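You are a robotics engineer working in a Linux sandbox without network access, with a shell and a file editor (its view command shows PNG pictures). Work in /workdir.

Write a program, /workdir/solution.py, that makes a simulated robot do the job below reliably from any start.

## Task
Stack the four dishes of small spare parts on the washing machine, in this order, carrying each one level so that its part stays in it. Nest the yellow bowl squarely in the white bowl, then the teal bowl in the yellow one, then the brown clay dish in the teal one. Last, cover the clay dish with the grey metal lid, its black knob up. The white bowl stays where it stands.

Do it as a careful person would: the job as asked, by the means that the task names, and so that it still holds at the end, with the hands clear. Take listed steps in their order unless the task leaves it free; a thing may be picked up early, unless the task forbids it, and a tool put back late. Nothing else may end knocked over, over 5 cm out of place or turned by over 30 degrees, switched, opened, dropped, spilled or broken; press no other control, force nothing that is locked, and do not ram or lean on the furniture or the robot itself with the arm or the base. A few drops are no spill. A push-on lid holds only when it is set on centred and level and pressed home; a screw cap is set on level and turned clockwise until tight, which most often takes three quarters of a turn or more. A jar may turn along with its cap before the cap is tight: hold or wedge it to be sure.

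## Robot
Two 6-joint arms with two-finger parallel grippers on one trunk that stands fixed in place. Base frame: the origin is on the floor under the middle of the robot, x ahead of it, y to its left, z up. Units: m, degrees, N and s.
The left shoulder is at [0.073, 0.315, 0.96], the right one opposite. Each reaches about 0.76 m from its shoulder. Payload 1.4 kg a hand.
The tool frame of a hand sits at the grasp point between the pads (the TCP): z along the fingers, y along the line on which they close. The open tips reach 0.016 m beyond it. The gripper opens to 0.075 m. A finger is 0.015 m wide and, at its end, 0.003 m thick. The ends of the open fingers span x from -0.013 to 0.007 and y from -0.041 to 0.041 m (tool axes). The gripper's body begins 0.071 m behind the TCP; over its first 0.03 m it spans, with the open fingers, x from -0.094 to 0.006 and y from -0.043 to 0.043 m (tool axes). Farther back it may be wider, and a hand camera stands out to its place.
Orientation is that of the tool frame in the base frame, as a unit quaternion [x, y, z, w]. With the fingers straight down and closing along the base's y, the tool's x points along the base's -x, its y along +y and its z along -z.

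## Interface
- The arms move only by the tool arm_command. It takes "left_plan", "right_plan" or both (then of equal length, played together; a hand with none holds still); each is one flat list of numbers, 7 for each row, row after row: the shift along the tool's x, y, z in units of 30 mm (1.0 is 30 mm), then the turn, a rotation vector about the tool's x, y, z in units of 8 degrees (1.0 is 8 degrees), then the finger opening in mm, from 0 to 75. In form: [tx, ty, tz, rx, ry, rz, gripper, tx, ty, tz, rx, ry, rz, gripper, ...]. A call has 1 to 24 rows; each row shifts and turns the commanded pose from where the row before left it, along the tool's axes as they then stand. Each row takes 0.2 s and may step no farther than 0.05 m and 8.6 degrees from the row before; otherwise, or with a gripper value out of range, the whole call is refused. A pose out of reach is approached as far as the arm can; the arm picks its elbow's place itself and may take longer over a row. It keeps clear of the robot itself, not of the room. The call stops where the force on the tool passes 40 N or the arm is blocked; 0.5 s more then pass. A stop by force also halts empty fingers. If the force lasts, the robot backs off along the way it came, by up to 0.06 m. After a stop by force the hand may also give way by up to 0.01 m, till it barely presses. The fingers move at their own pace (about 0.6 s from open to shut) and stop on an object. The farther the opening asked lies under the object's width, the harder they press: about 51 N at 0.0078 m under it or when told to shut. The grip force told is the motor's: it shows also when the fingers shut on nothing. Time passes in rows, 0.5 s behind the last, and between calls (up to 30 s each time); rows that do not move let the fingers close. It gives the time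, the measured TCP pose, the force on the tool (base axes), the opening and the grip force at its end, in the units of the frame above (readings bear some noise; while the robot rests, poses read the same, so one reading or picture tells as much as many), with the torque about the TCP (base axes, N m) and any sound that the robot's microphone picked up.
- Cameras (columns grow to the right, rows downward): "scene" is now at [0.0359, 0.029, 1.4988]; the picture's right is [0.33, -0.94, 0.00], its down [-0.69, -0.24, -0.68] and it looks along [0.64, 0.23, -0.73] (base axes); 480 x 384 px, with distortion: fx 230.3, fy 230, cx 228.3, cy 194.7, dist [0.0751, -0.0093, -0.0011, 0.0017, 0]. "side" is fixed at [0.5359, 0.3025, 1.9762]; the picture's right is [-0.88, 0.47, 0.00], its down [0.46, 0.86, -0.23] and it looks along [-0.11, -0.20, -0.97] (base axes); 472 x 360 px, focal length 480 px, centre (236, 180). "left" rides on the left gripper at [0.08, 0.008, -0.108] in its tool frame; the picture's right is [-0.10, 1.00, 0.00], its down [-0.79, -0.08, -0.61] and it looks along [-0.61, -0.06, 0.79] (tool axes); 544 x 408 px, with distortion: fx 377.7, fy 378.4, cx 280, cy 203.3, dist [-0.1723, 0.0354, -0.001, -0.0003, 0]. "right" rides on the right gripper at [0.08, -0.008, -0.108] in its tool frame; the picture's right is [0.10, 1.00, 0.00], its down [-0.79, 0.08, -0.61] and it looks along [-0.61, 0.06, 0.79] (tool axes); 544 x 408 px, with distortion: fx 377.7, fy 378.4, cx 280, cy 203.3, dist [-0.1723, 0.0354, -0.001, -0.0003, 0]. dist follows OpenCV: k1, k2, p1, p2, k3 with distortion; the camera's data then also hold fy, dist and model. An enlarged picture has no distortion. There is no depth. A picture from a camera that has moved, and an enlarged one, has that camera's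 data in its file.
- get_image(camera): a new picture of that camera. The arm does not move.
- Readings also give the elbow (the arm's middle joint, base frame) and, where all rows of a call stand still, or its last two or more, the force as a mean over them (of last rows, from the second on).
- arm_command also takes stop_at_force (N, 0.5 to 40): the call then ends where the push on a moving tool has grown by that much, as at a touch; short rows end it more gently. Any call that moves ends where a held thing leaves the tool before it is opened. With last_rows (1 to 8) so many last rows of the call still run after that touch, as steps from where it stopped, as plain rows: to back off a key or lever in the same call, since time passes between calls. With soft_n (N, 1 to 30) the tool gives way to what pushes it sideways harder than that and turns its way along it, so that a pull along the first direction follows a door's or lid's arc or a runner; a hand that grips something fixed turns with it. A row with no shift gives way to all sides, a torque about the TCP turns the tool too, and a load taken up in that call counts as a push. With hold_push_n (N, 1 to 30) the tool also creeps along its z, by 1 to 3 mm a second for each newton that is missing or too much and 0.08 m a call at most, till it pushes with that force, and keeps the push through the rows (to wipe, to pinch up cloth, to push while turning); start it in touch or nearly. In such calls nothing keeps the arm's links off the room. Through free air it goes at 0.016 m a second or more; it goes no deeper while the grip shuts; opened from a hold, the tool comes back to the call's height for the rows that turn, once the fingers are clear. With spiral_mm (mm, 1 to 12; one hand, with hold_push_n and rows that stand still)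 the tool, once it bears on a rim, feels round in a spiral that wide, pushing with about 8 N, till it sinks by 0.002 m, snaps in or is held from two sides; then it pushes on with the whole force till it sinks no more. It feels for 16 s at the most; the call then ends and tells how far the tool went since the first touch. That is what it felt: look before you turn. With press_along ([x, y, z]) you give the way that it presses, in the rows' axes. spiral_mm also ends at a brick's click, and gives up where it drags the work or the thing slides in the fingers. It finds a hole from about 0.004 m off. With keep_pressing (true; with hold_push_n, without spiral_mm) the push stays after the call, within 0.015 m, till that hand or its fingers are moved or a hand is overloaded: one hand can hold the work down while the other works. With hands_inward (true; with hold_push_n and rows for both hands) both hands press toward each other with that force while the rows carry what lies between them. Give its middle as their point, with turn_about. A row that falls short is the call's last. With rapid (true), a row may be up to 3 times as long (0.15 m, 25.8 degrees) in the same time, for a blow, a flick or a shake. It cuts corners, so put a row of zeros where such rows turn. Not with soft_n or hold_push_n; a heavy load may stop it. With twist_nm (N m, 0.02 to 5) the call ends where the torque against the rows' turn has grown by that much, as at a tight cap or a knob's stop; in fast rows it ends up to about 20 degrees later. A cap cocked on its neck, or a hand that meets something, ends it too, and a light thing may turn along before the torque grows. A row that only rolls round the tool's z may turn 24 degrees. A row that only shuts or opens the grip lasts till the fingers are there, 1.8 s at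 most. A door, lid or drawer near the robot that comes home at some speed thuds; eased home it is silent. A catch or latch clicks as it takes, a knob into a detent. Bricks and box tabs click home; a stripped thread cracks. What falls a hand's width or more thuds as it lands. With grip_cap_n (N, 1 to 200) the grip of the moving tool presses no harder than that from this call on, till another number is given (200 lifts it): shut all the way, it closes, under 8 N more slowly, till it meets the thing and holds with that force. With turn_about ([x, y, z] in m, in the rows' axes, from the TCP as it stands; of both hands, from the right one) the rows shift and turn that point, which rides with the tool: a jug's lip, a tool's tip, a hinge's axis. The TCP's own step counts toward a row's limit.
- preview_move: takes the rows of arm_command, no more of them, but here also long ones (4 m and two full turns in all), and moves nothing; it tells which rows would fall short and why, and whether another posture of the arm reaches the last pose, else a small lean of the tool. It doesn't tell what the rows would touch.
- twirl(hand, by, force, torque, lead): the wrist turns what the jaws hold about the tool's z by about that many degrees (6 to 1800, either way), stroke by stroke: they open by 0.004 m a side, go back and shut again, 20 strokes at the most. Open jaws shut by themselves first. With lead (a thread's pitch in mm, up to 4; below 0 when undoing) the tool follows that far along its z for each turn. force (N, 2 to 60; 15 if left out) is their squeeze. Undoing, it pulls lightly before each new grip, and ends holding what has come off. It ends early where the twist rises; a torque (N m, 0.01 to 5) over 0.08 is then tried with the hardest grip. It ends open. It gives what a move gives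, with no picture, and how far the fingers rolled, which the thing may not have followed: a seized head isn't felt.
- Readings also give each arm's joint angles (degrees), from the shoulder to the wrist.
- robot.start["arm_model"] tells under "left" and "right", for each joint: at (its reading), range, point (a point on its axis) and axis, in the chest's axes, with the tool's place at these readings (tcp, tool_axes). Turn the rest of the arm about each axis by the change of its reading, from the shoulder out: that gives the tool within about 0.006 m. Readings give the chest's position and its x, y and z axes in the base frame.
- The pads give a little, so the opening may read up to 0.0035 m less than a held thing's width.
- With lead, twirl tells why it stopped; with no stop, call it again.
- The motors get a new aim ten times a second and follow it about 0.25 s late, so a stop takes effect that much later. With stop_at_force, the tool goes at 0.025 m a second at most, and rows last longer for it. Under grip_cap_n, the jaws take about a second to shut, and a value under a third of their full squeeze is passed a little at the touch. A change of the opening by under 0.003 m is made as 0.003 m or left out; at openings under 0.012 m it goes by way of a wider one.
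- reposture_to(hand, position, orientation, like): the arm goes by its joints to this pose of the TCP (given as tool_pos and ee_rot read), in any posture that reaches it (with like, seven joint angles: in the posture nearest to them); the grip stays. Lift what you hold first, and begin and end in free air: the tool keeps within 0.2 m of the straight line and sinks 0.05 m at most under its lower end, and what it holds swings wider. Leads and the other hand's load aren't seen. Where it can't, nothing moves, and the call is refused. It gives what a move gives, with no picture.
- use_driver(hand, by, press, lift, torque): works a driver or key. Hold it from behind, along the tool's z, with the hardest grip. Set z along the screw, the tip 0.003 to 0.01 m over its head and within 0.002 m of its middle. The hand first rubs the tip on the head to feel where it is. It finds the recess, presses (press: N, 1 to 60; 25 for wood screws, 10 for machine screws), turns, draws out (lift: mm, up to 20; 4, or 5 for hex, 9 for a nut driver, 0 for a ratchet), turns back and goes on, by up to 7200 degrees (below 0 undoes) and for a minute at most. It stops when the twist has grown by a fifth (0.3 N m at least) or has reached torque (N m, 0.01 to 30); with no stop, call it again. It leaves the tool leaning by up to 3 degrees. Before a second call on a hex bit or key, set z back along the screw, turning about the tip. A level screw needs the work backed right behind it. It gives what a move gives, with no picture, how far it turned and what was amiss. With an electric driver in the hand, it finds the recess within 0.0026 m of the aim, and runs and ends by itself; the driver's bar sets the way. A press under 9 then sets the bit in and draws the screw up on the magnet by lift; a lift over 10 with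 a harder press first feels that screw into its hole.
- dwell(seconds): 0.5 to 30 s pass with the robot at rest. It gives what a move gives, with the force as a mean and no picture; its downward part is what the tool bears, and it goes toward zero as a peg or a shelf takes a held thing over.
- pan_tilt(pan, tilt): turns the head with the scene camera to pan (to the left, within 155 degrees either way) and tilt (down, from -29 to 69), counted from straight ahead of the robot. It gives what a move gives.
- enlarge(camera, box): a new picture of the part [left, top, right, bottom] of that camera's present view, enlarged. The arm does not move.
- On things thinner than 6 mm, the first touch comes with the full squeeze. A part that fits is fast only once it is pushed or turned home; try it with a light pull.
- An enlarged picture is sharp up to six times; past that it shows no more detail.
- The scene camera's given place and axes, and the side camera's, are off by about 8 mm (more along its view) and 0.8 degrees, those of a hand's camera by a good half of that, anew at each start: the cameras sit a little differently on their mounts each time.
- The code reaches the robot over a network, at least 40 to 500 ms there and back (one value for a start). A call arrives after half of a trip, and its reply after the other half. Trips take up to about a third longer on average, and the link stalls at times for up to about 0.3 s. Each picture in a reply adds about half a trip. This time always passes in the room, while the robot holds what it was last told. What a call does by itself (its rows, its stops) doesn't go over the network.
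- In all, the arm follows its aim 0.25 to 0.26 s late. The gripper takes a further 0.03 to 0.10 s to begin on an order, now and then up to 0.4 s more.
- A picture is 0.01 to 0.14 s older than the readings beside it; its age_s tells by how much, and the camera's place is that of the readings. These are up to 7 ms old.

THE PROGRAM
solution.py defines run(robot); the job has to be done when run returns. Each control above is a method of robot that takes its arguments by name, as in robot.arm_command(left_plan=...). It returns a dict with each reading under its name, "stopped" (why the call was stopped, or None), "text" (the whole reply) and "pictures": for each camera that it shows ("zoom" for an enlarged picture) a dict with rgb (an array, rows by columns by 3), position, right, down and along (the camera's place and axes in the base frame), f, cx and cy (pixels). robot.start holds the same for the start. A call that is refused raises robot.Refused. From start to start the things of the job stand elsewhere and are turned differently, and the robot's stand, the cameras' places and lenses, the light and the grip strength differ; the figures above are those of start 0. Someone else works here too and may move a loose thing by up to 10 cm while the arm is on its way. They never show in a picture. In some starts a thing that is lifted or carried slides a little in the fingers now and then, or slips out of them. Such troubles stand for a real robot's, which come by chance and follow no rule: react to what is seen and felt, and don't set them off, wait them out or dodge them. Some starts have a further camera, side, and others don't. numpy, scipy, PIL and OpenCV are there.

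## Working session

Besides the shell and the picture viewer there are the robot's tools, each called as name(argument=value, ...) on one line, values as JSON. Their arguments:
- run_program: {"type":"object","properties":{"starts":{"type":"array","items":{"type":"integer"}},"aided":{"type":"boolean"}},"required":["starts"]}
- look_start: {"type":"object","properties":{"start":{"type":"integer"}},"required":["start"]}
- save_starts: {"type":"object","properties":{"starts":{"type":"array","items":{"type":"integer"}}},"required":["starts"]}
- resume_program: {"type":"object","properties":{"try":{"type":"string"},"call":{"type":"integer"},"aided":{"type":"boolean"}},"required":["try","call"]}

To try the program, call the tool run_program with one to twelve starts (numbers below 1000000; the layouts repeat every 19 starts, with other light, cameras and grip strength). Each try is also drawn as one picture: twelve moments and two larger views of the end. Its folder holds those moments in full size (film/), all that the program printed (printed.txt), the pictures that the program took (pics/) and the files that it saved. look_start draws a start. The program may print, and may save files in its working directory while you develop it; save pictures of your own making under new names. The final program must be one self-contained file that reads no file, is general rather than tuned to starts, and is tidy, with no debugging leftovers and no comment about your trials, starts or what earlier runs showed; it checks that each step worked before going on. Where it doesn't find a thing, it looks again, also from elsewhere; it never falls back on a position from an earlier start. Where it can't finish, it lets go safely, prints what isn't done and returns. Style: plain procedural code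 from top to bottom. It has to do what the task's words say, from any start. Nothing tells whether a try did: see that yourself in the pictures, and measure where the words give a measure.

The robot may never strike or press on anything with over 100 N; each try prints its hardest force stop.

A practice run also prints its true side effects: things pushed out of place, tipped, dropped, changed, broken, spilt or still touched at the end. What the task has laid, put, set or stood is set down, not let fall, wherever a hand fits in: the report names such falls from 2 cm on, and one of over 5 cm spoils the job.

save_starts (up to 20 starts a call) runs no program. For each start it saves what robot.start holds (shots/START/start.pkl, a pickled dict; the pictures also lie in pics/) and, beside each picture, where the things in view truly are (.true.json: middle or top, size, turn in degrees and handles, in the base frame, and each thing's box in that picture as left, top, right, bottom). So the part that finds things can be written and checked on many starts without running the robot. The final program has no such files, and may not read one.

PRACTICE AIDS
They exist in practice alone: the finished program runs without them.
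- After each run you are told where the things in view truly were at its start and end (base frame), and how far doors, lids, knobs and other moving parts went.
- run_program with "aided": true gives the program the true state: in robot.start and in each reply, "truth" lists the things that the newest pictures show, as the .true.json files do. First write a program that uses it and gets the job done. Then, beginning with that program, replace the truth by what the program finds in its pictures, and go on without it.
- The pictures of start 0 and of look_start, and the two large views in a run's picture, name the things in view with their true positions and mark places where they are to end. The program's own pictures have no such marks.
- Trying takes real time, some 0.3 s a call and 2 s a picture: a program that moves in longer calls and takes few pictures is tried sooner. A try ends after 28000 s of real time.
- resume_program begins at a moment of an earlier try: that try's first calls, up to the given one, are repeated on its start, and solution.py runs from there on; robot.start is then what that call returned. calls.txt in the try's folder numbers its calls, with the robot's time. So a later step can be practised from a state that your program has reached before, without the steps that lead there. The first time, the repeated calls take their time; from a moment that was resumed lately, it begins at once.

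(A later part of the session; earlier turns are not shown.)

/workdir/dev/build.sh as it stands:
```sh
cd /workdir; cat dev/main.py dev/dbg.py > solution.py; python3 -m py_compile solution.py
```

```bash
cd /workdir && sh dev/build.sh && cp dev/main.py dev/main_v26.py && wc -l dev/main.py solution.py && cat dev/main.py | sed -n 1,420p
```

```text
  933 dev/main.py
 1024 solution.py
 1957 total
"""Stack the dishes of spare parts on the washing machine and cover them with the lid.

Poses are 4 x 4 matrices in the base frame. A dish's frame has its origin in the middle of
its foot and z up its axis.
"""
import itertools
import math
from types import SimpleNamespace

import cv2
import numpy as np
from scipy.spatial.transform import Rotation

# ---------------------------------------------------------------------------- the job

ORDER = ["white", "yellow", "teal", "clay", "lid"]
UNDER = dict(zip(ORDER[1:], ORDER))
WORDS = {"white": "white bowl", "yellow": "yellow bowl", "teal": "teal bowl", "clay": "clay dish", "lid": "lid"}
WORKTOP = 0.85


def bowl_parts(radius, tint):
    wall = [(radius * r, 0.066 * z) for r, z in ((0.45, 0), (0.78, 0.2), (0.95, 0.6), (1, 1))]
    lip = [(radius + 0.0026, 0.0645), (radius + 0.0026, 0.0665), (radius + 0.001, 0.068)]
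    return [(wall, tint), (lip, tint)]


# Each thing is made of convex round parts: a profile of (radius, height) and a colour.
PARTS = {
    "white": bowl_parts(0.074, None),
    "yellow": bowl_parts(0.070, "yellow"),
    "teal": bowl_parts(0.070, "teal"),
    "clay": [([(0.033, 0), (0.0643, 0.0236), (0.0694, 0.0544), (0.0668, 0.056)], "clay")],
    "lid": [([(0.0826, 0.006), (0.045, 0.019), (0.007, 0.021)], None),
            ([(0.007, 0.021), (0.007, 0.032)], "black"),
            ([(0.007, 0.032), (0.0165, 0.036), (0.0165, 0.044), (0.014, 0.046)], "black")],
}
CREASES = {"clay": [(0.0694, 0.0544), (0.0668, 0.056)]}  # circles that show inside the outline, seen from above
RIM = {"white": (0.0766, 0.066), "yellow": (0.0726, 0.066), "teal": (0.0726, 0.066), "clay": (0.0694, 0.056),
       "lid": (0.0826, 0.006), "fingers": (0, 0)}
SEAT = {"yellow": 0.017, "teal": 0.029, "clay": 0.037, "lid": 0.056}  # foot over the foot of the dish below
BITE = {"yellow": 0.018, "teal": 0.023, "clay": 0.027, "lid": 0}  # finger tips under the rim
SQUEEZE = {"yellow": 15, "teal": 15, "clay": 45, "lid": 30}
CLEAR = {"white": 0.8, "yellow": 0.8, "teal": 0.8, "clay": 0.62, "lid": 0.8}  # share of a free outline that shows
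COVERED = {"white": 0.3, "yellow": 0.13, "teal": 0.2, "clay": 0.13}  # the least that shows under a held dish
WALL_LEAN = 7.5
MOST_LEAN = 7  # degrees by which a carried dish may be tipped
KNOB_HEIGHT = 0.042

# ---------------------------------------------------------------------------- the robot

HANDS = {"left": 1, "right": -1}
UPPER_ARM, FOREARM, FOREARM_CRANK = 0.264, math.hypot(0.245, 0.06), math.atan2(0.06, 0.245)
PLAY = np.array([0.2, 0.62, 0.42, 0.28, 0.32, 0.18])  # degrees by which friction holds each joint back
# The edges of one open finger that the hand's camera sees, in the tool frame.
FINGER = np.array([(-0.031, 0.0375, -0.016), (-0.007, 0.0375, 0.0155), (0.005, 0.0375, 0.016),
                   (0.0057, 0.0398, 0.015), (0.006, 0.0446, -0.012), (0.006, 0.0526, -0.031)])
# Balls (x, y, z, radius) round the camera, its stalk, the gripper's body and the fingers.
BODY = np.array([(0.08, 0.004, -0.108, 0.016), (0.08, -0.004, -0.108, 0.016), (0.045, 0, -0.125, 0.008),
                 (-0.005, 0.07, -0.085, 0.012), (-0.005, -0.07, -0.085, 0.012), (-0.044, 0, -0.14, 0.04),
                 (-0.044, 0, -0.24, 0.05)])
FINGERS = np.array([(0, side * y, z, 0.008) for side in (1, -1) for y, z in ((0.03, 0.008), (0.036, -0.02), (0.045, -0.055))])

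state = SimpleNamespace()


class Setback(Exception):
    """A step did not work; the text says how."""


# ---------------------------------------------------------------------------- geometry

def turn(axis, degrees):
    c, s = math.cos(math.radians(degrees)), math.sin(math.radians(degrees))
    return np.array({"x": [[1, 0, 0], [0, c, -s], [0, s, c]], "y": [[c, 0, s], [0, 1, 0], [-s, 0, c]],
                     "z": [[c, -s, 0], [s, c, 0], [0, 0, 1]]}[axis], float)


def pose(position, rotation=np.eye(3)):
    M = np.eye(4)
    M[:3, :3], M[:3, 3] = rotation, position
    return M


def apply(M, points):
    return np.asarray(points) @ M[:3, :3].T + M[:3, 3]


def shifted(M, by):
    return pose(M[:3, 3] + by, M[:3, :3])


def backed(M, distance):
    return shifted(M, -distance * M[:3, 2])


def spin(vector):
    return Rotation.from_rotvec(vector).as_matrix()


def gap(A, B):
    """The shift and the rotation vector, in base axes, that lead from A to B."""
    return B[:3, 3] - A[:3, 3], Rotation.from_matrix(B[:3, :3] @ A[:3, :3].T).as_rotvec()


def blend(A, B, share):
    shift, rotation = gap(A, B)
    return pose(A[:3, 3] + share * shift, spin(share * rotation) @ A[:3, :3])


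def rim_middle(name, M):
    return apply(M, (0, 0, RIM[name][1]))


def tipped(M, other=np.eye(4)):
    """Degrees between the axes of two dishes, or between a dish's axis and the vertical."""
    return math.degrees(math.acos(np.clip(M[:3, 2] @ other[:3, 2], -1, 1)))


def upright_to(axis):
    """The smallest rotation that takes the vertical to this axis."""
    side = np.cross([0, 0, 1], axis)
    return spin(side / np.sinc(math.acos(np.clip(axis[2], -0.999, 1)) / math.pi))


def shoulder(hand):
    return np.array([0.06, 0.3 * HANDS[hand], 0.96])


def heading(hand, position):
    x, y = position[:2] - shoulder(hand)[:2]
    return math.degrees(math.atan2(y, x))


def tool_pose(hand, q):
    M = pose(shoulder(hand), turn("z", q[0])) @ pose((0.02, 0, 0), turn("y", q[1]))
    M = M @ pose((0, 0, UPPER_ARM), turn("y", q[2] - 90)) @ pose((0.245, 0, 0.06), turn("y", q[3]))
    return M @ pose((0.074, 0, 0), turn("z", q[4]) @ turn("x", q[5])) @ pose((0.1663, 0, -0.044), turn("y", 90))


def joints(hand, M):
    """Joint angles for a tool pose, and how much reach is to spare (below zero where it can't be had)."""
    wrist = apply(M, (-0.044, 0, -0.1663)) - shoulder(hand)
    swing = math.degrees(math.atan2(wrist[1], wrist[0]))
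    A = turn("z", -swing) @ M[:3, :3]
    yaw, pitch = math.degrees(math.asin(np.clip(A[1, 2], -1, 1))), math.atan2(-A[2, 2], A[0, 2])
    B = (turn("y", math.degrees(pitch)) @ turn("z", yaw)).T @ A
    out, up = math.hypot(wrist[0], wrist[1]) - 0.02 - 0.074 * math.cos(pitch), wrist[2] + 0.074 * math.sin(pitch)
    span = math.hypot(out, up)
    bend = math.acos(np.clip((span ** 2 - UPPER_ARM ** 2 - FOREARM ** 2) / (2 * UPPER_ARM * FOREARM), -1, 1))
    lift = math.atan2(out, up) - math.atan2(FOREARM * math.sin(bend), UPPER_ARM + FOREARM * math.cos(bend))
    elbow = bend + FOREARM_CRANK
    q = np.array([swing, math.degrees(lift), math.degrees(elbow), 90 + math.degrees(pitch - lift - elbow), yaw,
                  math.degrees(math.atan2(B[2, 1], B[1, 1]))])
    to_stop = min(172 - q[2], 87 - abs(q[3]), 87 - abs(q[4]), 116 - abs(q[5]))
    return q, min(UPPER_ARM + FOREARM - span, 0.003 * to_stop)


# ---------------------------------------------------------------------------- fitting outlines to pictures

RING = np.radians(np.arange(0, 360, 3.0))


def circle(radius, height, angles=RING):
    return np.c_[radius * np.cos(angles), radius * np.sin(angles), np.full(len(angles), height)]


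def pixels(pic, points, lens=True):
    d = points - pic["position"]
    depth = np.maximum(d @ pic["along"], 0.01)
    x, y = d @ pic["right"] / depth, d @ pic["down"] / depth
    if lens and "dist" in pic:
        k1, k2, p1, p2, k3 = pic["dist"]
        r2 = np.minimum(x * x + y * y, 2.0)
        g = 1 + r2 * (k1 + r2 * (k2 + r2 * k3))
        x, y = x * g + 2 * p1 * x * y + p2 * (r2 + 2 * x * x), y * g + p1 * (r2 + 2 * y * y) + 2 * p2 * x * y
    return np.stack([pic["f"] * x + pic["cx"], pic.get("fy", pic["f"]) * y + pic["cy"]], -1)


def in_view(pic, uv):
    height, width = pic["rgb"].shape[:2]
    return (uv[..., 0] > 4) & (uv[..., 1] > 4) & (uv[..., 0] < width - 5) & (uv[..., 1] < height - 5)


def colours_at(pic, uv):
    uv = uv.astype(np.float32)
    return cv2.remap(pic["rgb"], uv[..., 0], uv[..., 1], cv2.INTER_LINEAR, borderMode=cv2.BORDER_REPLICATE)


def tinted(tint, rgb):
    """How well colours match a tint, from 0 to 1; for black, a measure of darkness."""
    r, g, b = rgb[..., 0], rgb[..., 1], rgb[..., 2]
    top = rgb.max(-1) + 12
    if tint == "yellow":
        return np.clip(((g - b) / top - 0.2) / 0.15, 0, 1) * (r > 0.9 * g)
    if tint == "teal":
        return np.clip(((np.minimum(g, 1.2 * b) - r) / top - 0.15) / 0.15, 0, 1)
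    if tint == "clay":
        return np.clip(((r - np.maximum(g, b)) / top - 0.12) / 0.15, 0, 1) * ((g - b) / top < 0.25)
    return 2.5 * np.log(150 / np.minimum(top, 150))


def finger_edges():
    edges = []
    for side in (1, -1):
        corners = FINGER * [1, side, 1]
        for a, b, count in zip(corners, corners[1:], (14, 8, 3, 12, 14)):
            points = a + np.outer((np.arange(count) + 0.5) / count, b - a)
            edges.append((points, points + 0.01 * side * (b - a), "black"))
    return edges


def dish_edges(pic, name, M):
    hulls = []
    for profile, tint in PARTS[name]:
        cloud = np.concatenate([circle(r, z) for r, z in profile])
        uv = pixels(pic, apply(M, cloud), lens=False).astype(np.float32)
        ring = cv2.convexHull(uv, returnPoints=False)[:, 0]
        ring = np.r_[ring, ring[0]]
        hulls.append((cloud[ring], uv[ring], np.r_[0, np.cumsum(np.linalg.norm(np.diff(uv[ring], axis=0), axis=1))], tint))
    step = max(hull[2][-1] for hull in hulls) / 200
    eye = apply(np.linalg.inv(M), pic["position"])
    near = math.atan2(eye[1], eye[0]) + np.radians(np.arange(-81, 82, 3))
    edges = [(circle(r, z, near), circle(r, z, near + 0.01), None) for r, z in CREASES.get(name, ()) if eye[2] > z + 0.004]
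    for cloud, _, way, tint in hulls:
        at = np.arange(0, way[-1], step / 2 if tint == "black" else step)
        points, ahead = (np.stack([np.interp(s, way, c, period=way[-1]) for c in cloud.T], 1) for s in (at, at + 0.5))
        flat = pixels(pic, apply(M, points), lens=False).tolist()
        free = np.ones(len(at), bool)
        for other, border, _, other_tint in hulls:
            if other is not cloud and other_tint in (tint, "black"):
                free &= [cv2.pointPolygonTest(border, uv, True) < -0.3 for uv in flat]
        edges.append((points[free], ahead[free], tint))
    return edges


def nested(name, points):
    """Which points of a dish are hidden down in the dish that it goes into."""
    if UNDER.get(name) not in state.where:
        return np.zeros(len(points), bool)
    radius, height = RIM[UNDER[name]]
    x, y, z = apply(np.linalg.inv(state.where[UNDER[name]]), points).T
    return (np.hypot(x, y) < radius) & (z < height + 0.002)


def outline(pic, name, M):
    """Points of a thing's outline in its own frame, their outward normals in the picture and their tints."""
    edges = finger_edges() if name == "fingers" else dish_edges(pic, name, M)
    points, ahead = (np.concatenate([edge[k] for edge in edges]) for k in (0, 1))
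    along = pixels(pic, apply(M, ahead)) - pixels(pic, apply(M, points))
    normals = np.c_[along[:, 1], -along[:, 0]] / np.maximum(np.linalg.norm(along, axis=1), 1e-9)[:, None]
    shown = ~nested(name, apply(M, points))
    return points[shown], normals[shown], np.array([edge[2] for edge in edges for _ in edge[0]], object)[shown]


def edge_table(pic, uv, normals, tints, reach, depth):
    """The edges within reach of each outline point, by half pixels: their scores and their exact offsets."""
    deep = int(np.clip(2 * depth, 6, 30))
    offsets = np.arange(-2 * reach - deep, 2 * reach + 7) / 2
    at = uv[:, None] + offsets[None, :, None] * normals[:, None]
    along = np.c_[-normals[:, 1], normals[:, 0]][:, None]
    rgb = sum(colours_at(pic, at + side * along) for side in (-1.5, 0, 1.5)) / 3
    k = np.arange(deep, len(offsets) - 6)
    slope = np.linalg.norm(rgb[:, k + 1] - rgb[:, k - 1], axis=2)
    score = slope / (slope + 6) * in_view(pic, at[:, k])
    for tint in set(tints) - {None}:
        has = tinted(tint, rgb[tints == tint])
        within = has[:, k - 6] if tint == "black" else np.maximum(has[:, k - 6], has[:, k - deep])
        score[tints == tint] *= 0.15 + 0.85 * np.clip(within - has[:, k + 6], 0, 1)
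    before, after = np.roll(slope, 1, 1), np.roll(slope, -1, 1)
    peak = (slope >= before) & (slope > after) & (slope > 2)
    peak[:, [0, -1]] = False
    return score * peak, offsets[k] + peak * 0.25 * (before - after) / np.minimum(before - 2 * slope + after, -1e-3)


def best_step(J, score, exact, reach, z, rng):
    """The change of pose that lays most outline points on edges. J gives their motion; z is the change so far."""
    slack = max(0.6, reach / 12)
    last, wide = score.shape[1] - 1, int(5 * slack)
    padded = np.pad(score, ((0, 0), (wide, wide)))
    near = np.max([padded[:, d:d + last + 1] * math.exp(-0.125 * ((d - wide) / slack) ** 2) for d in range(2 * wide + 1)], 0)

    def merit(steps):
        k = np.clip(np.rint(2 * (steps @ J.T + reach)).astype(int), 0, last)
        return (near[np.arange(len(J)), k] * (k > 0) * (k < last)).sum(1) - ((z + steps) ** 2).sum(1)

    row, column = np.nonzero(score)
    rows, offsets, scores = J[row], exact[row, column], score[row, column]
    odds = scores ** 3 / np.sqrt(np.bincount(row, scores ** 3)[row])
    picks = rng.choice(len(row), (3000 if reach > 3 else 1, 5), p=odds / odds.sum())
    A, b = rows[picks] / slack, offsets[picks] / slack
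    tries = np.linalg.solve(A.transpose(0, 2, 1) @ A + np.eye(5), (np.einsum("nij,ni->nj", A, b) - z)[..., None])[..., 0]
    tries[0] = 0
    best = tries[np.argsort(-merit(tries))[:12]]
    for step in best:
        for _ in range(6):
            weight = scores * np.exp(-0.5 * ((offsets - rows @ step) / (1.3 * slack)) ** 2) / (4 * slack ** 2)
            step[:] = np.linalg.solve((rows.T * weight) @ rows + np.eye(5), rows.T @ (weight * offsets) - z)
    return best[merit(best).argmax()]


def fit(pic, name, guess, shift, tip, axes=np.eye(3)):
    """Fit a thing's outline, about `shift` metres (along the given axes) and `tip` degrees from a guess.

    Gives the pose, the share of the outline in view that lies on edges, and the doubt of the position in metres.
    """
    rng = np.random.default_rng(0)
    spread = np.r_[np.ones(3) * shift, np.radians([tip, tip])]
    pivot = rim_middle(name, guess)

    def moved(z):
        R = spin(np.r_[z[3:] * spread[3:], 0])
        return pose(pivot + axes @ (z[:3] * spread[:3]) + R @ (guess[:3, 3] - pivot), R @ guess[:3, :3])

    scale = pic["f"] / max((pivot - pic["position"]) @ pic["along"], 0.08)
    widest, z = int(np.clip(2.5 * np.max(shift) * scale, 8, 90)), np.zeros(5)
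    for reach in (widest, max(widest // 2, 8), max(widest // 4, 8), 7, 3):
        points, normals, tints = outline(pic, name, moved(z))
        if len(points) < 20:
            return guess, 0.0, np.inf
        uv = pixels(pic, apply(moved(z), points))
        J = np.stack([((pixels(pic, apply(moved(z + 0.01 * e), points)) - uv) * normals).sum(1) / 0.01 for e in np.eye(5)], 1)
        score, exact = edge_table(pic, uv, normals, tints, reach, 0.006 * scale)
        pic["dbg"] = uv, 0 * uv[:, 0]  #DBG
        if np.count_nonzero(score) < 20:
            return guess, 0.0, np.inf
        step = best_step(J, score, exact, reach, z, rng)
        z = z + step
    hit = (score * (abs(exact - (J @ step)[:, None]) < 1.2)).max(1)
    doubt = np.sqrt(np.diag(np.linalg.inv((J.T * hit) @ J / 4 + np.eye(5)))) * spread
    pic["dbg"] = uv, hit  #DBG
    dbg_fit(pic, name, guess, shift, tip, moved(z), hit.sum() / max(in_view(pic, uv).sum(), 60), np.linalg.norm(doubt[:3]))  #DBG
    return moved(z), hit.sum() / max(in_view(pic, uv).sum(), 60), np.linalg.norm(doubt[:3])


def best_fit(pic, name, guess, shift, tip):
    """Fit near the guess, or farther from it where that matches clearly better."""
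    near, far = fit(pic, name, guess, shift, tip), fit(pic, name, guess, min(3 * shift, 0.025), 2 * tip)
    return (far if far[1] > near[1] + 0.08 else near)[:2]


def looks_right(pic, name, M):
    """Whether a dish shows its colour inside its rim, or the lid its black knob."""
    radius, height = (0.014, 0.04) if name == "lid" else (RIM[name][0], RIM[name][1] - 0.008)
    uv = pixels(pic, apply(M, np.concatenate([circle(share * radius, height, RING[::4]) for share in (0.4, 0.6, 0.8)])))
    rgb = colours_at(pic, uv[None])[0][in_view(pic, uv)]
    shows = tinted("black", rgb) > 1 if name == "lid" else pale(rgb) if name == "white" else tinted(name, rgb) > 0.3
    pic["shows"] = np.mean(shows) if len(rgb) else 0  #DBG
    return len(rgb) > 10 and np.mean(shows) > (0.4 if name in ("white", "lid") else 0.15)


def pale(rgb):
    return (rgb.max(-1) > 60) & (rgb.min(-1) > 0.6 * rgb.max(-1))


def likely_places(pic, name, foot):
    """Where a thing with its foot at this height shows its rim and colour, the best place first."""
    radius, height = RIM[name]
    cell = 0.0025
    x, y = np.meshgrid(np.arange(0.2, 1.05, cell), np.arange(-0.6, 0.7, cell), indexing="ij")

    def plan_view(z):
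        uv = pixels(pic, np.stack([x, y, np.full(x.shape, foot + z)], -1))
        return colours_at(pic, uv), in_view(pic, uv)

    def mean_under(image, kernel):
        return cv2.filter2D(image.astype(np.float32), -1, (kernel / kernel.sum()).astype(np.float32))

    top, seen = plan_view(height)
    gx, gy = (cv2.Sobel(top, cv2.CV_32F, *order) / 8 for order in ((0, 1), (1, 0)))
    norm = seen / ((gx * gx + gy * gy).sum(2) + 30)
    u, v = np.meshgrid(*[np.arange(-40, 41) * cell] * 2, indexing="ij")
    r, angle = np.hypot(u, v), np.arctan2(v, u)
    ring = np.exp(-0.5 * ((r - radius + 0.001) / 0.002) ** 2).astype(np.float32)
    score = sum(cv2.filter2D((part.sum(2) * norm).astype(np.float32), -1, (ring * wave / ring.sum()).astype(np.float32))
                for part, wave in ((gx * gx - gy * gy, np.cos(2 * angle)), (2 * gx * gy, np.sin(2 * angle))))
    if name == "lid":
        knob = tinted("black", plan_view(KNOB_HEIGHT)[0]) > 1
        score *= mean_under(pale(top), r < radius) * mean_under(knob, r < 0.013)
    else:
        score *= mean_under(pale(top) if name == "white" else tinted(name, top), r < radius - 0.005)
    places = []
    for _ in range(4):
        i, j = np.unravel_index(score.argmax(), score.shape)
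        if score[i, j] > 0.03:
            places.append(pose((x[i, j], y[i, j], foot)))
        score[np.hypot(x - x[i, j], y - y[i, j]) < 0.04] = 0
    return places


# ---------------------------------------------------------------------------- looking

def developed(camera, pic):
    """A picture smoothed and freed of its camera's colour cast, which the pale room in its first picture tells."""
    rgb = cv2.GaussianBlur(pic["rgb"].astype(np.float32), (0, 0), 0.8)
    if camera not in state.gains:
        room = rgb[(rgb.max(-1) > 80) & (rgb.min(-1) > 0.45 * rgb.max(-1))]
        white = np.median(room, 0) if len(room) else np.ones(3, np.float32)
        state.gains[camera] = white.mean() / white
    gains = state.gains[camera]
    return {**pic, "rgb": np.minimum(rgb * gains, 255 * gains.min())}


def head_picture(middle=None, half=0.105):
    """An enlarged picture from the head: of the room round a point, or of the whole worktop."""
    head = state.head
    height, width = head["rgb"].shape[:2]
    if middle is None:
        uv = pixels(head, np.array([(x, y, WORKTOP) for x in (0.33, 0.9) for y in (-0.42, 0.52)]))
        low, high = uv.min(0), uv.max(0)
    else:
        size = half * head["f"] / ((middle - head["position"]) @ head["along"]) * np.array([1.25, 1])
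        low, high = pixels(head, middle) - size, pixels(head, middle) + size
    low = np.clip(low, 0, (width - 30, height - 30))
    high = np.clip(high, low + 24, (width, height))
    reply = state.robot.enlarge(camera="scene", box=[int(v) for v in (*low, *high)])
    dbg_pic(reply, "scene")  #DBG
    return developed("scene", reply["pictures"]["zoom"])
```

```bash
cd /workdir && sed -n 420,933p dev/main.py
```

```text
def hand_picture(hand):
    reply = state.robot.get_image(camera=hand)
    dbg_pic(reply, hand)  #DBG
    pic = developed(hand, reply["pictures"][hand])
    pic["position"] = pic["position"] - reading(hand)[:3, :3] @ state.mount.get(hand, np.zeros(3))
    return pic


def calibrate(hand):
    """Find where the hand's camera truly sits, from the place of the open fingers in its picture."""
    if hand not in state.mount:
        tool = reading(hand)
        seen, match, _ = fit(hand_picture(hand), "fingers", tool, 0.005, 0.01)
        if match > 0.6:
            state.mount[hand] = tool[:3, :3].T @ (seen[:3, 3] - tool[:3, 3])


def head_look(name, guess, shift, tip):
    """The pose of a thing that stands free, as the head sees it near a guess; None if it isn't there."""
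    pic = head_picture(apply(guess, (0, 0, 0.035)))
    seen, match = best_fit(pic, name, guess, shift, tip)
    return seen if match > 0.55 * CLEAR[name] and looks_right(pic, name, seen) else None


def look_from_hand(hand):
    """A picture of the worktop from the hand's camera."""
    swing(hand, tool_pose(hand, (heading(hand, np.array([0.6, 0.07])), -10, 90, 70, 0, 0)))
    pic = hand_picture(hand)
    park(hand)
    return pic


def find(name, *guesses):
    """Find a thing afresh: where it is expected, else all over the worktop, from the head and then from each hand."""
    guesses += (state.where[name],) if name in state.where else ()
    for guess in guesses:
        seen = head_look(name, guess, 0.008, 4)
        if seen is not None:
            return seen
    feet = {round(z, 2) for z in [state.worktop] + [M[2, 3] for M in guesses]}
    taken = [M[:2, 3] for other, M in state.where.items() if other != name and other not in state.stack]
    for viewer in ("head", "left", "right", "head"):
        pic = head_picture() if viewer == "head" else look_from_hand(viewer)
        for guess in (guess for foot in sorted(feet) for guess in likely_places(pic, name, foot)):
            if any(np.linalg.norm(place - guess[:2, 3]) < 0.07 for place in taken):
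                continue
            seen = head_look(name, guess, 0.015, 2)
            if seen is None and viewer != "head":
                near, match = best_fit(pic, name, guess, 0.015, 4)
                seen = near if match > 0.6 * CLEAR[name] and looks_right(pic, name, near) else None
            if seen is not None:
                return seen
    raise Setback(f"the {WORDS[name]} is nowhere to be seen")


# ---------------------------------------------------------------------------- moving

def reading(hand):
    return pose(state.reply[hand + "_tool_pos"], Rotation.from_quat(state.reply[hand + "_ee_rot"]).as_matrix())


def follow(hand, poses, openings=None, **options):
    """Send the tool through these poses, one a row, leading each joint by its play."""
    openings = openings or [state.opening[hand]] * len(poses)
    for first in range(0, len(poses), 24):
        plan, aim, sent, lead = [], state.aim[hand], state.sent[hand], state.lead[hand]
        for goal, opening in zip(poses[first:first + 24], openings[first:first + 24]):
            q = joints(hand, goal)[0]
            change = q - joints(hand, aim)[0]
            lead = lead + (PLAY * np.sign(change) - lead) * np.minimum(abs(change) / 0.35, 1)
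            led = tool_pose(hand, q + lead) @ np.linalg.inv(tool_pose(hand, q)) @ goal
            step = np.linalg.inv(sent) @ led
            plan += [*step[:3, 3] / 0.03, *Rotation.from_matrix(step[:3, :3]).as_rotvec(degrees=True) / 8, opening]
            aim, sent = goal, led
        state.reply = state.robot.arm_command(**{hand + "_plan": [float(v) for v in plan]}, **options)
        state.aim[hand], state.sent[hand], state.lead[hand], state.opening[hand] = aim, sent, lead, opening
        dbg_move(hand)  #DBG
        if state.reply["stopped"] or "out of reach" in state.reply["text"]:
            start_from_reading(hand)
            raise Setback(f"the {hand} arm didn't get there: {state.reply['stopped'] or 'out of reach'}")


def start_from_reading(hand):
    state.aim[hand], state.sent[hand], state.lead[hand] = reading(hand), reading(hand), np.zeros(6)


def eased(path, pace):
    """Poses along path(0..1) that start and end gently and lie at most `pace` metres apart."""
    probes = [path(s) for s in np.linspace(0, 1, 21)]
    longest = max(max(np.linalg.norm(shift), 0.25 * np.linalg.norm(rotation)) for shift, rotation in map(gap, probes, probes[1:]))
    count = max(2, math.ceil(20 * longest * 1.6 / pace))
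    return [path(0.5 - 0.5 * math.cos(math.pi * k / count)) for k in range(1, count + 1)]


def move(hand, goal, pace=0.02):
    start = state.aim[hand]
    follow(hand, eased(lambda s: blend(start, goal, s), pace))


def swing(hand, goal):
    """Go to a pose joint by joint, so that the whole way is within reach."""
    a, b = joints(hand, state.aim[hand])[0], joints(hand, goal)[0]
    follow(hand, eased(lambda s: tool_pose(hand, a + s * (b - a)), 0.028))


def steer(hand, goal, pace=0.015, within=0.0015, tries=5):
    """Bring the tool's reading to a pose, making up for sag and friction."""
    for _ in range(tries):
        shift, rotation = gap(reading(hand), goal)
        if np.linalg.norm(shift) < within and np.linalg.norm(rotation) < 8 * within:
            break
        aim = pose(state.aim[hand][:3, 3] + shift, spin(rotation) @ state.aim[hand][:3, :3])
        lead = np.linalg.norm(gap(goal, aim)[0])
        move(hand, blend(goal, aim, min(1, (0.04 if state.held else 0.02) / max(lead, 1e-6))), pace)


def set_fingers(hand, *openings, **options):
    follow(hand, [state.aim[hand]] * len(openings), list(openings), **options)


def drawn_back(hand, tool):
    """A pose high and near the shoulder, with the arm pointing the same way."""
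    return tool_pose(hand, (joints(hand, tool)[0][0], -10, 90, 45, 0, 0))


def park(hand):
    swing(hand, tool_pose(hand, (35 * HANDS[hand], 0, 80, 55, 0, 0)))
    set_fingers(hand, 75)
    state.busy = None


# ---------------------------------------------------------------------------- planning

def seat_on(name, below):
    """Where a thing comes to rest on the one below it: bowls level, the lid flat on the rim."""
    base = state.where[below]
    R = base[:3, :3] if name == "lid" else np.eye(3)
    return pose(rim_middle(below, base) + R[:, 2] * (SEAT[name] - RIM[below][1]), R)


def above(below):
    return pose(rim_middle(below, state.where[below]) + (0, 0, 0.025))


def on_stack(name):
    return np.linalg.norm(state.where[name][:2, 3] - state.where[state.stack[-1]][:2, 3]) < 0.1


def grip_in_dish(name, side, tilt, bite):
    """The tool in the frame of a dish that it holds by the knob, or by the wall on the dish's +x side."""
    lean = 0 if name == "lid" else WALL_LEAN
    R = turn("y", lean) @ turn("z", -90 * side) @ turn("y", 180 - tilt)
    if name == "lid":
        return pose((0, 0, KNOB_HEIGHT), R)
    bite = min(bite, 0.047 * math.cos(math.radians(tilt)))
    ahead = bite * math.tan(math.radians(tilt)) / 2 - 0.008
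    corner = (0.0655 - bite * math.tan(math.radians(lean)), -side * ahead, RIM[name][1] - bite)
    return pose(corner - R @ (0.007, 0, 0.016), R)


def facing(hand, M, bearing):
    """A dish's pose, turned about its axis so that its +x side lies at this bearing from the arm's heading."""
    return pose(M[:3, 3], upright_to(M[:3, 2]) @ turn("z", heading(hand, M[:3, 3]) + bearing))


def clearance(tool, balls, names):
    """The least distance of balls on the tool from the worktop and from the named things."""
    points = apply(tool, balls[:, :3])
    least = points[:, 2] - state.worktop - 0.008
    for name in names:
        foot = state.where[name][:3, 3]
        away = np.linalg.norm(points[:, :2] - foot[:2], axis=1)
        solids = ((0.083, 0.012), (0.055, 0.021), (0.017, 0.046)) if name == "lid" else ((RIM[name][0], RIM[name][1] + 0.002),)
        for radius, height in solids:
            beside, over = away - radius, points[:, 2] - foot[2] - height
            least = np.minimum(least, np.where((beside > 0) & (over > 0), np.hypot(beside, over), np.maximum(beside, over)))
    return (least - balls[:, 3]).min()


def strain(hand, tools, balls, names):
    """A cost that grows as poses come near the end of the arm's reach or near other things."""
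    spare = min(joints(hand, tool)[1] for tool in tools)
    room = min(clearance(tool, balls, names) for tool in tools)
    return (max(0, 0.03 - spare) / 0.01) ** 2 + (max(0, 0.022 - room) / 0.006) ** 2 + 100 * (spare < 0) + 100 * (room < 0.003)


def choose_grip(name, below):
    """The hand, grip and bearings that best serve both to pick a thing up and to lower it on the stack.

    A dish at the end of the reach may be gripped a little short: the closing fingers then draw it in.
    """
    others = [other for other in state.where if other != name]
    source, seat, bite = state.where[name], seat_on(name, below), BITE[name]
    if on_stack(name):
        bite = np.clip(rim_middle(name, source)[2] - rim_middle(below, state.where[below])[2] - 0.004, 0.01, bite)
    plans = []
    for hand, side, tilt, short in itertools.product(HANDS, (1, -1), range(35, 66, 5), (0,) if name == "lid" else (0, 0.014)):
        grip = grip_in_dish(name, side, tilt, bite)
        catch = shifted(grip, (-0.3 * short, side * short, 0))
        picks, places = [], []
        for bearing in side * (np.arange(60, 121, 15) if name == "lid" else np.arange(100, 161, 10)):
            bias = abs(abs(bearing) - (90 if name == "lid" else 125)) / 60
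            goes = sum(tried[:2] == (name, hand) and abs(tried[2] - bearing) < 15 for tried in state.tried)
            dish = facing(hand, source, bearing)
            tool, sunken = dish @ catch, -15 * dish[2, 0] * on_stack(name)
            tools = (backed(tool, 0.09), backed(tool, 0.045), tool, shifted(tool, (0, 0, 0.02)))
            picks.append((bias + sunken + max(0, goes - 0.5) + strain(hand, tools, np.r_[BODY, FINGERS], others), bearing))
            tools = [facing(hand, M, bearing) @ grip for M in (above(below), seat)]
            places.append((bias + strain(hand, tools + [backed(tools[1], 0.05)], BODY, others), bearing))
        cost = min(picks)[0] + min(places)[0] + abs(tilt - 42) / 12 + 1.5 * (side != HANDS[hand]) + 2.5 * (short > 0)
        plans.append(SimpleNamespace(cost=cost, hand=hand, grip=catch, pick=min(picks)[1], place=min(places)[1]))
        plans[-1].tilt = tilt + (short > 0)  #DBG
    best = min(plans, key=lambda plan: plan.cost)
    print("plan", name, best.hand, best.pick, best.place, best.tilt, round(best.cost, 1))  #DBG
    if best.cost > 100:
        raise Setback("no hand can reach it there")
    return best


def within_reach(hand, tool, spare=0.012):
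    """The pose, drawn in toward the shoulder as far as the arm needs."""
    inward = -turn("z", heading(hand, tool[:3, 3]))[:, 0]
    for pull in np.arange(0, 0.12, 0.005):
        if joints(hand, shifted(tool, pull * inward))[1] >= spare:
            return shifted(tool, pull * inward)
    return tool


# ---------------------------------------------------------------------------- the steps

def hand_look(hand, name, guess, shift, tip, bearing=None):
    """A thing's pose as the hand's camera sees it, near a guess.

    With the bearing of a hand that is already at it, the view is too close to tell distance or tilt, and these are kept.
    """
    pic = hand_picture(hand)
    if bearing is None:
        seen, match = best_fit(pic, name, guess, shift, tip)
    else:
        seen, match, _ = fit(pic, name, guess, shift * np.array([1, 0.15, 0.8]), tip, facing(hand, guess, bearing)[:3, :3])
    if match < 0.4 * CLEAR[name] or not looks_right(pic, name, seen):
        raise Setback("it is no longer where it was seen")
    return seen


def pick_up(name, plan):
    """Close in on a thing by the hand's camera and grip it."""
    hand, seen = plan.hand, state.where[name]
    view = backed(facing(hand, seen, plan.pick) @ plan.grip, 0.10)
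    state.busy = hand
    swing(hand, drawn_back(hand, view))
    swing(hand, within_reach(hand, shifted(view, (0, 0, 0.06))))
    move(hand, within_reach(hand, view))
    calibrate(hand)
    seen = hand_look(hand, name, seen, 0.015, 4)
    steer(hand, backed(facing(hand, seen, plan.pick) @ plan.grip, 0.045), within=0.003, tries=3)
    if name != "lid":
        set_fingers(hand, 45)
    seen = hand_look(hand, name, seen, 0.005, 2)
    for _ in range(3):
        steer(hand, facing(hand, seen, plan.pick) @ plan.grip, within=0.002)
        seen = hand_look(hand, name, seen, 0.004, 0.1, plan.pick)
        miss = np.linalg.norm(gap(reading(hand), facing(hand, seen, plan.pick) @ plan.grip)[0])
        if miss < 0.003:
            break
    if miss > 0.008:
        raise Setback("the fingers don't get round it")
    dbg_truth("before close", name, hand)  #DBG
    set_fingers(hand, *((60, 50, 0) if name == "lid" else np.arange(36, 0, -3.5)), 0, grip_cap_n=5)
    dbg_truth("touch", name, hand)  #DBG
    set_fingers(hand, 0, 0, grip_cap_n=SQUEEZE[name])
    dbg_truth("closed", name, hand)  #DBG
    if not gripping(hand):
        raise Setback("the fingers shut on nothing")
    felt = facing(hand, seen, plan.pick)
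    state.held = SimpleNamespace(name=name, hand=hand, hold=np.linalg.inv(reading(hand)) @ felt, trail=[],
                                 shift=rim_middle(name, state.where[name]) - rim_middle(name, felt),
                                 rotation=upright_to(state.where[name][:3, 2]) @ upright_to(felt[:3, 2]).T)


def gripping(hand):
    return state.opening[hand] == 0 and state.reply[hand + "_grip_width"] > 0.0008


def watch(shift=0.004, tip=2, note=True):
    """See from the head where the held thing is, and note how that differs from the arm's reading."""
    held = state.held
    if not gripping(held.hand):
        raise Setback("it slipped out of the fingers")
    felt = reading(held.hand) @ held.hold
    R = held.rotation @ felt[:3, :3]
    guess = pose(rim_middle(held.name, felt) + held.shift - R[:, 2] * RIM[held.name][1], R)
    held.picture = head_picture(apply(guess, (0, 0, 0.025)))
    seen, match = best_fit(held.picture, held.name, guess, shift, tip)
    if match < 0.25 * CLEAR[held.name]:
        raise Setback("the head doesn't see it in the hand")
    if note:
        held.shift = rim_middle(held.name, seen) - rim_middle(held.name, felt)
        held.rotation = upright_to(seen[:3, 2]) @ upright_to(felt[:3, 2]).T
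    return seen


def tool_for(goal, bearing):
    """The tool's reading at which the head would see the held thing at this pose."""
    held = state.held
    R = held.rotation.T @ facing(held.hand, goal, bearing)[:3, :3]
    return pose(rim_middle(held.name, goal) - held.shift - R[:, 2] * RIM[held.name][1], R) @ np.linalg.inv(held.hold)


def carry_to(goal, bearing, pace=0.012, within=0.002, tries=2, spare=0.008):
    """Bring the held thing to a pose, or as near to it as leaves this much reach to spare."""
    hand = state.held.hand
    steer(hand, within_reach(hand, tool_for(goal, bearing), spare), pace, within, tries)


def leaned(M, bearing):
    """A pose of the held thing, tipped back by the few degrees that keep the elbow bent at the end of its reach."""
    held = state.held
    axis = turn("z", heading(held.hand, M[:3, 3]))[:, 1]
    for lean in range(MOST_LEAN + 1):
        goal = pose(M[:3, 3], spin(-math.radians(lean) * axis) @ M[:3, :3])
        if joints(held.hand, tool_for(goal, bearing))[1] > 0.022:
            break
    return goal


def lift(plan):
    """Take the gripped thing just clear of where it stands and see that it has come along."""
    held = state.held
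    held.trail.append(reading(held.hand))
    carry_to(shifted(state.where[held.name], (0, 0, 0.016)), plan.pick, 0.008, 0.003, 3, spare=0.018)
    watch(0.008, 4)
    dbg_truth("lifted", held.name, held.hand)  #DBG
    held.trail.append(reading(held.hand))


def bring_over(below, plan):
    """Raise the held thing over its own place, look at the stack from there, then carry it over the stack's middle."""
    held = state.held
    source, home = (pose((*M[:2, 3], above(below)[2, 3])) for M in (state.where[held.name], state.home[held.name]))
    carry_to(source, plan.pick, tries=1, spare=0.025)
    held.trail.append(reading(held.hand))
    carry_to(home, plan.place, within=0.004, spare=0.025)
    beside = pose(watch(0.006, 3)[:3, 3])
    dbg_truth("beside", held.name, held.hand)  #DBG
    held.trail.append(reading(held.hand))
    seen = head_look(below, state.where[below], 0.004, 2)
    if seen is not None:
        state.where[below] = seen
    over, beside[2, 3] = leaned(above(below), plan.place), above(below)[2, 3]
    for share in (0.3, 1):
        carry_to(blend(beside, over, share), plan.place, tries=1)
        dbg_truth("way", held.name, held.hand)  #DBG
    for _ in range(3):
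        seen = watch(0.005, 2)
        print("   over", ((seen[:3, 3] - over[:3, 3]) * 1000).round(1), round(tipped(seen), 1))  #DBG
        if np.linalg.norm(gap(seen, over)[0]) < 0.006 and tipped(seen, over) < 2.5:
            break
        carry_to(over, plan.place)
    held.trail.append(reading(held.hand))
    seen, match, _ = fit(held.picture, below, state.where[below], 0.003, 0.5)
    if match < COVERED[below] or np.linalg.norm(gap(seen, state.where[below])[0][:2]) > 0.008:
        if state.doubted.get(below) is None or np.linalg.norm(gap(state.doubted[below], state.where[below])[0]) > 0.004:
            state.doubted[below] = state.where[below]
            raise Setback(f"the {WORDS[below]} doesn't show under it")


def bear_down(seat, bearing):
    """Lower the held thing in small steps, level and centred, till what lies under it bears all its weight."""
    name, hand, excess = state.held.name, state.held.hand, 0
    carry_to(leaned(shifted(seat, (0, 0, 0.026)), bearing), bearing)
    seen = watch()
    for _ in range(25):
        off = rim_middle(name, seen) - rim_middle(name, seat)
        aside, tool, aim = np.linalg.norm(off[:2]), reading(hand), state.aim[hand]
        step = 0.004 if aside < 0.002 or excess else 0.002
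        touching, sag = excess > 0.002, aim[2, 3] - tool[2, 3]
        relief = np.clip(sag, 0, step) * touching
        aim = blend(aim, tool, relief / max(sag, 1e-6))  # the arm unbends as the load leaves it
        pivot = rim_middle(name, tool @ state.held.hold)
        if not touching or aside > 0.003:
            aim = pose(pivot - 0.7 * off * (1, 1, 0), spin(0.7 * np.cross(seen[:3, 2], seat[:3, 2]))) @ pose(-pivot) @ aim
        move(hand, shifted(aim, (0, 0, relief - step)))
        felt = pivot - rim_middle(name, reading(hand) @ state.held.hold)
        before, seen = seen, watch(0.003, 1.5, note=off[2] > 0.015)
        sunk = (felt[2] + before[2, 3] - seen[2, 3]) / 2
        excess = 0 if sunk > 0.7 * step else excess + step - sunk
        print("   bear", ((rim_middle(name, seen) - rim_middle(name, seat)) * 1000).round(1), np.degrees(seen[:2, 2]).round(1), "sunk %.1f excess %.1f" % (sunk * 1000, excess * 1000))  #DBG
        dbg_truth("down", name, hand)  #DBG
        if sunk < 0.0015 and sag < 0.008 and excess > (0.007 if off[2] < 0.012 and aside < 0.003 else 0.013):
            break
        if off[2] < -0.022:
            raise Setback("nothing bears it where it should come to rest")
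    if seen[2, 3] > seat[2, 3] + 0.016:
        raise Setback("it comes to rest too high")
    move(hand, shifted(reading(hand), (0, 0, 0.001)))


def let_go(hand):
    """Open the fingers a little, draw the hand away and park it."""
    if state.opening[hand] == 0:
        width = 1000 * state.reply[hand + "_grip_width"]
        set_fingers(hand, width + 11, width + 11, width + 11)
        state.held = None
        move(hand, within_reach(hand, shifted(backed(state.aim[hand], 0.004), (0, 0, 0.008)), 0.008))
        set_fingers(hand, width + 20)
    if state.aim[hand][2, 3] < 1.1 and state.busy == hand:
        move(hand, within_reach(hand, shifted(backed(state.aim[hand], 0.04), (0, 0, 0.008)), 0.008), 0.01)
        move(hand, within_reach(hand, shifted(backed(state.aim[hand], 0.06), (0, 0, 0.02))))
        swing(hand, drawn_back(hand, state.aim[hand]))
    park(hand)


def put_on(name, below):
    """One go at setting a thing on the stack; the hands are clear afterwards."""
    try:
        plan = choose_grip(name, below)
        state.tried.append((name, plan.hand, plan.pick))
        pick_up(name, plan)
        lift(plan)
        bring_over(below, plan)
        dbg_snap("over " + name, plan)  #DBG
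        bear_down(seat_on(name, below), plan.place)
        dbg_truth("seated", name, plan.hand)  #DBG
        let_go(plan.hand)
        dbg_truth("clear", name, plan.hand)  #DBG
    except (Setback, state.robot.Refused) as setback:
        print(f"The {WORDS[name]}: {setback}.")
        dbg_truth("SETBACK", name, state.busy or "left")  #DBG
        back_out()


def back_out():
    """After a setback: put back what is still held the way it came, and take the hand away."""
    for _ in range(4):
        hand = state.busy
        if hand is None:
            return
        try:
            while state.held and gripping(hand) and state.held.trail:
                steer(hand, state.held.trail[-1], 0.012, 0.003, 3)
                if len(state.held.trail) == 1:
                    move(hand, shifted(state.aim[hand], (0, 0, -0.008)))
                state.held.trail.pop()
            let_go(hand)
        except (Setback, state.robot.Refused) as setback:
            print(f"Backing out: {setback}.")
    if state.busy:
        raise Setback(f"the {state.busy} arm can't get clear")


def sits_squarely(name, below, most_tilt):
    """Whether a thing, as last seen, is seated on the one below it. A level bowl at the seat's height can only be nested."""
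    seat = seat_on(name, below)
    off = rim_middle(name, state.where[name]) - rim_middle(name, seat)
    print("   stands?", name, (off * 1000).round(1), np.degrees(state.where[name][:2, 2]).round(1))  #DBG
    centred = np.linalg.norm(off[:2]) < (0.007 if name == "lid" else 0.11)
    return centred and -0.01 < off[2] < 0.012 and tipped(state.where[name], seat) < most_tilt


def follow_stack(name):
    """Note that the stack stands under this thing."""
    for lower in state.stack:
        if lower != name:
            state.where[lower] = pose((*rim_middle(name, state.where[name])[:2], state.where[lower][2, 3]), state.where[lower][:3, :3])


def stack_up():
    goes = dict.fromkeys(ORDER, 0)
    while len(state.stack) < len(ORDER):
        below, name = ORDER[len(state.stack) - 1:len(state.stack) + 1]
        if goes[name] == 6:
            raise Setback(f"the {WORDS[name]} won't go on the stack")
        goes[name] += 1
        dbg_snap("begin " + name, None)  #DBG
        put_on(name, below)
        state.where[name] = find(name, seat_on(name, below))
        if sits_squarely(name, below, 8 if goes[name] < 3 else 11):
            follow_stack(name)
            state.stack.append(name)
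        elif not on_stack(name):
            state.home[name] = state.where[name]
            state.where[below] = find(below)
            if below != "white" and not sits_squarely(below, state.stack[-2], 11):
                state.stack.pop()
            else:
                follow_stack(below)
        for other in ORDER[ORDER.index(name) + 1:]:
            state.where[other] = state.home[other] = find(other)


def run(robot):
    state.robot, state.reply, state.head = robot, robot.start, robot.start["pictures"]["scene"]
    state.aim, state.sent, state.lead = {}, {}, {}
    for hand in HANDS:
        start_from_reading(hand)
    state.opening = {hand: 75 for hand in HANDS}
    state.gains, state.mount, state.where, state.doubted, state.tried = {}, {}, {}, {}, []
    state.stack, state.worktop, state.busy, state.held = ["white"], WORKTOP, None, None
    try:
        for hand in HANDS:
            move(hand, shifted(state.aim[hand], (0, 0, 0.09)))
            park(hand)
            calibrate(hand)
        for name in ORDER[1:] + ORDER[:1]:
            state.where[name] = find(name)
        state.worktop = np.median([M[2, 3] for M in state.where.values()])
        state.home = dict(state.where)
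        stack_up()
        print("Done: the dishes are stacked and covered.")
    except (Setback, robot.Refused) as trouble:
        print(f"Giving up: {trouble}.")
        print("Not stacked: " + ", ".join(WORDS[name] for name in ORDER[len(state.stack):]) + ".")
```

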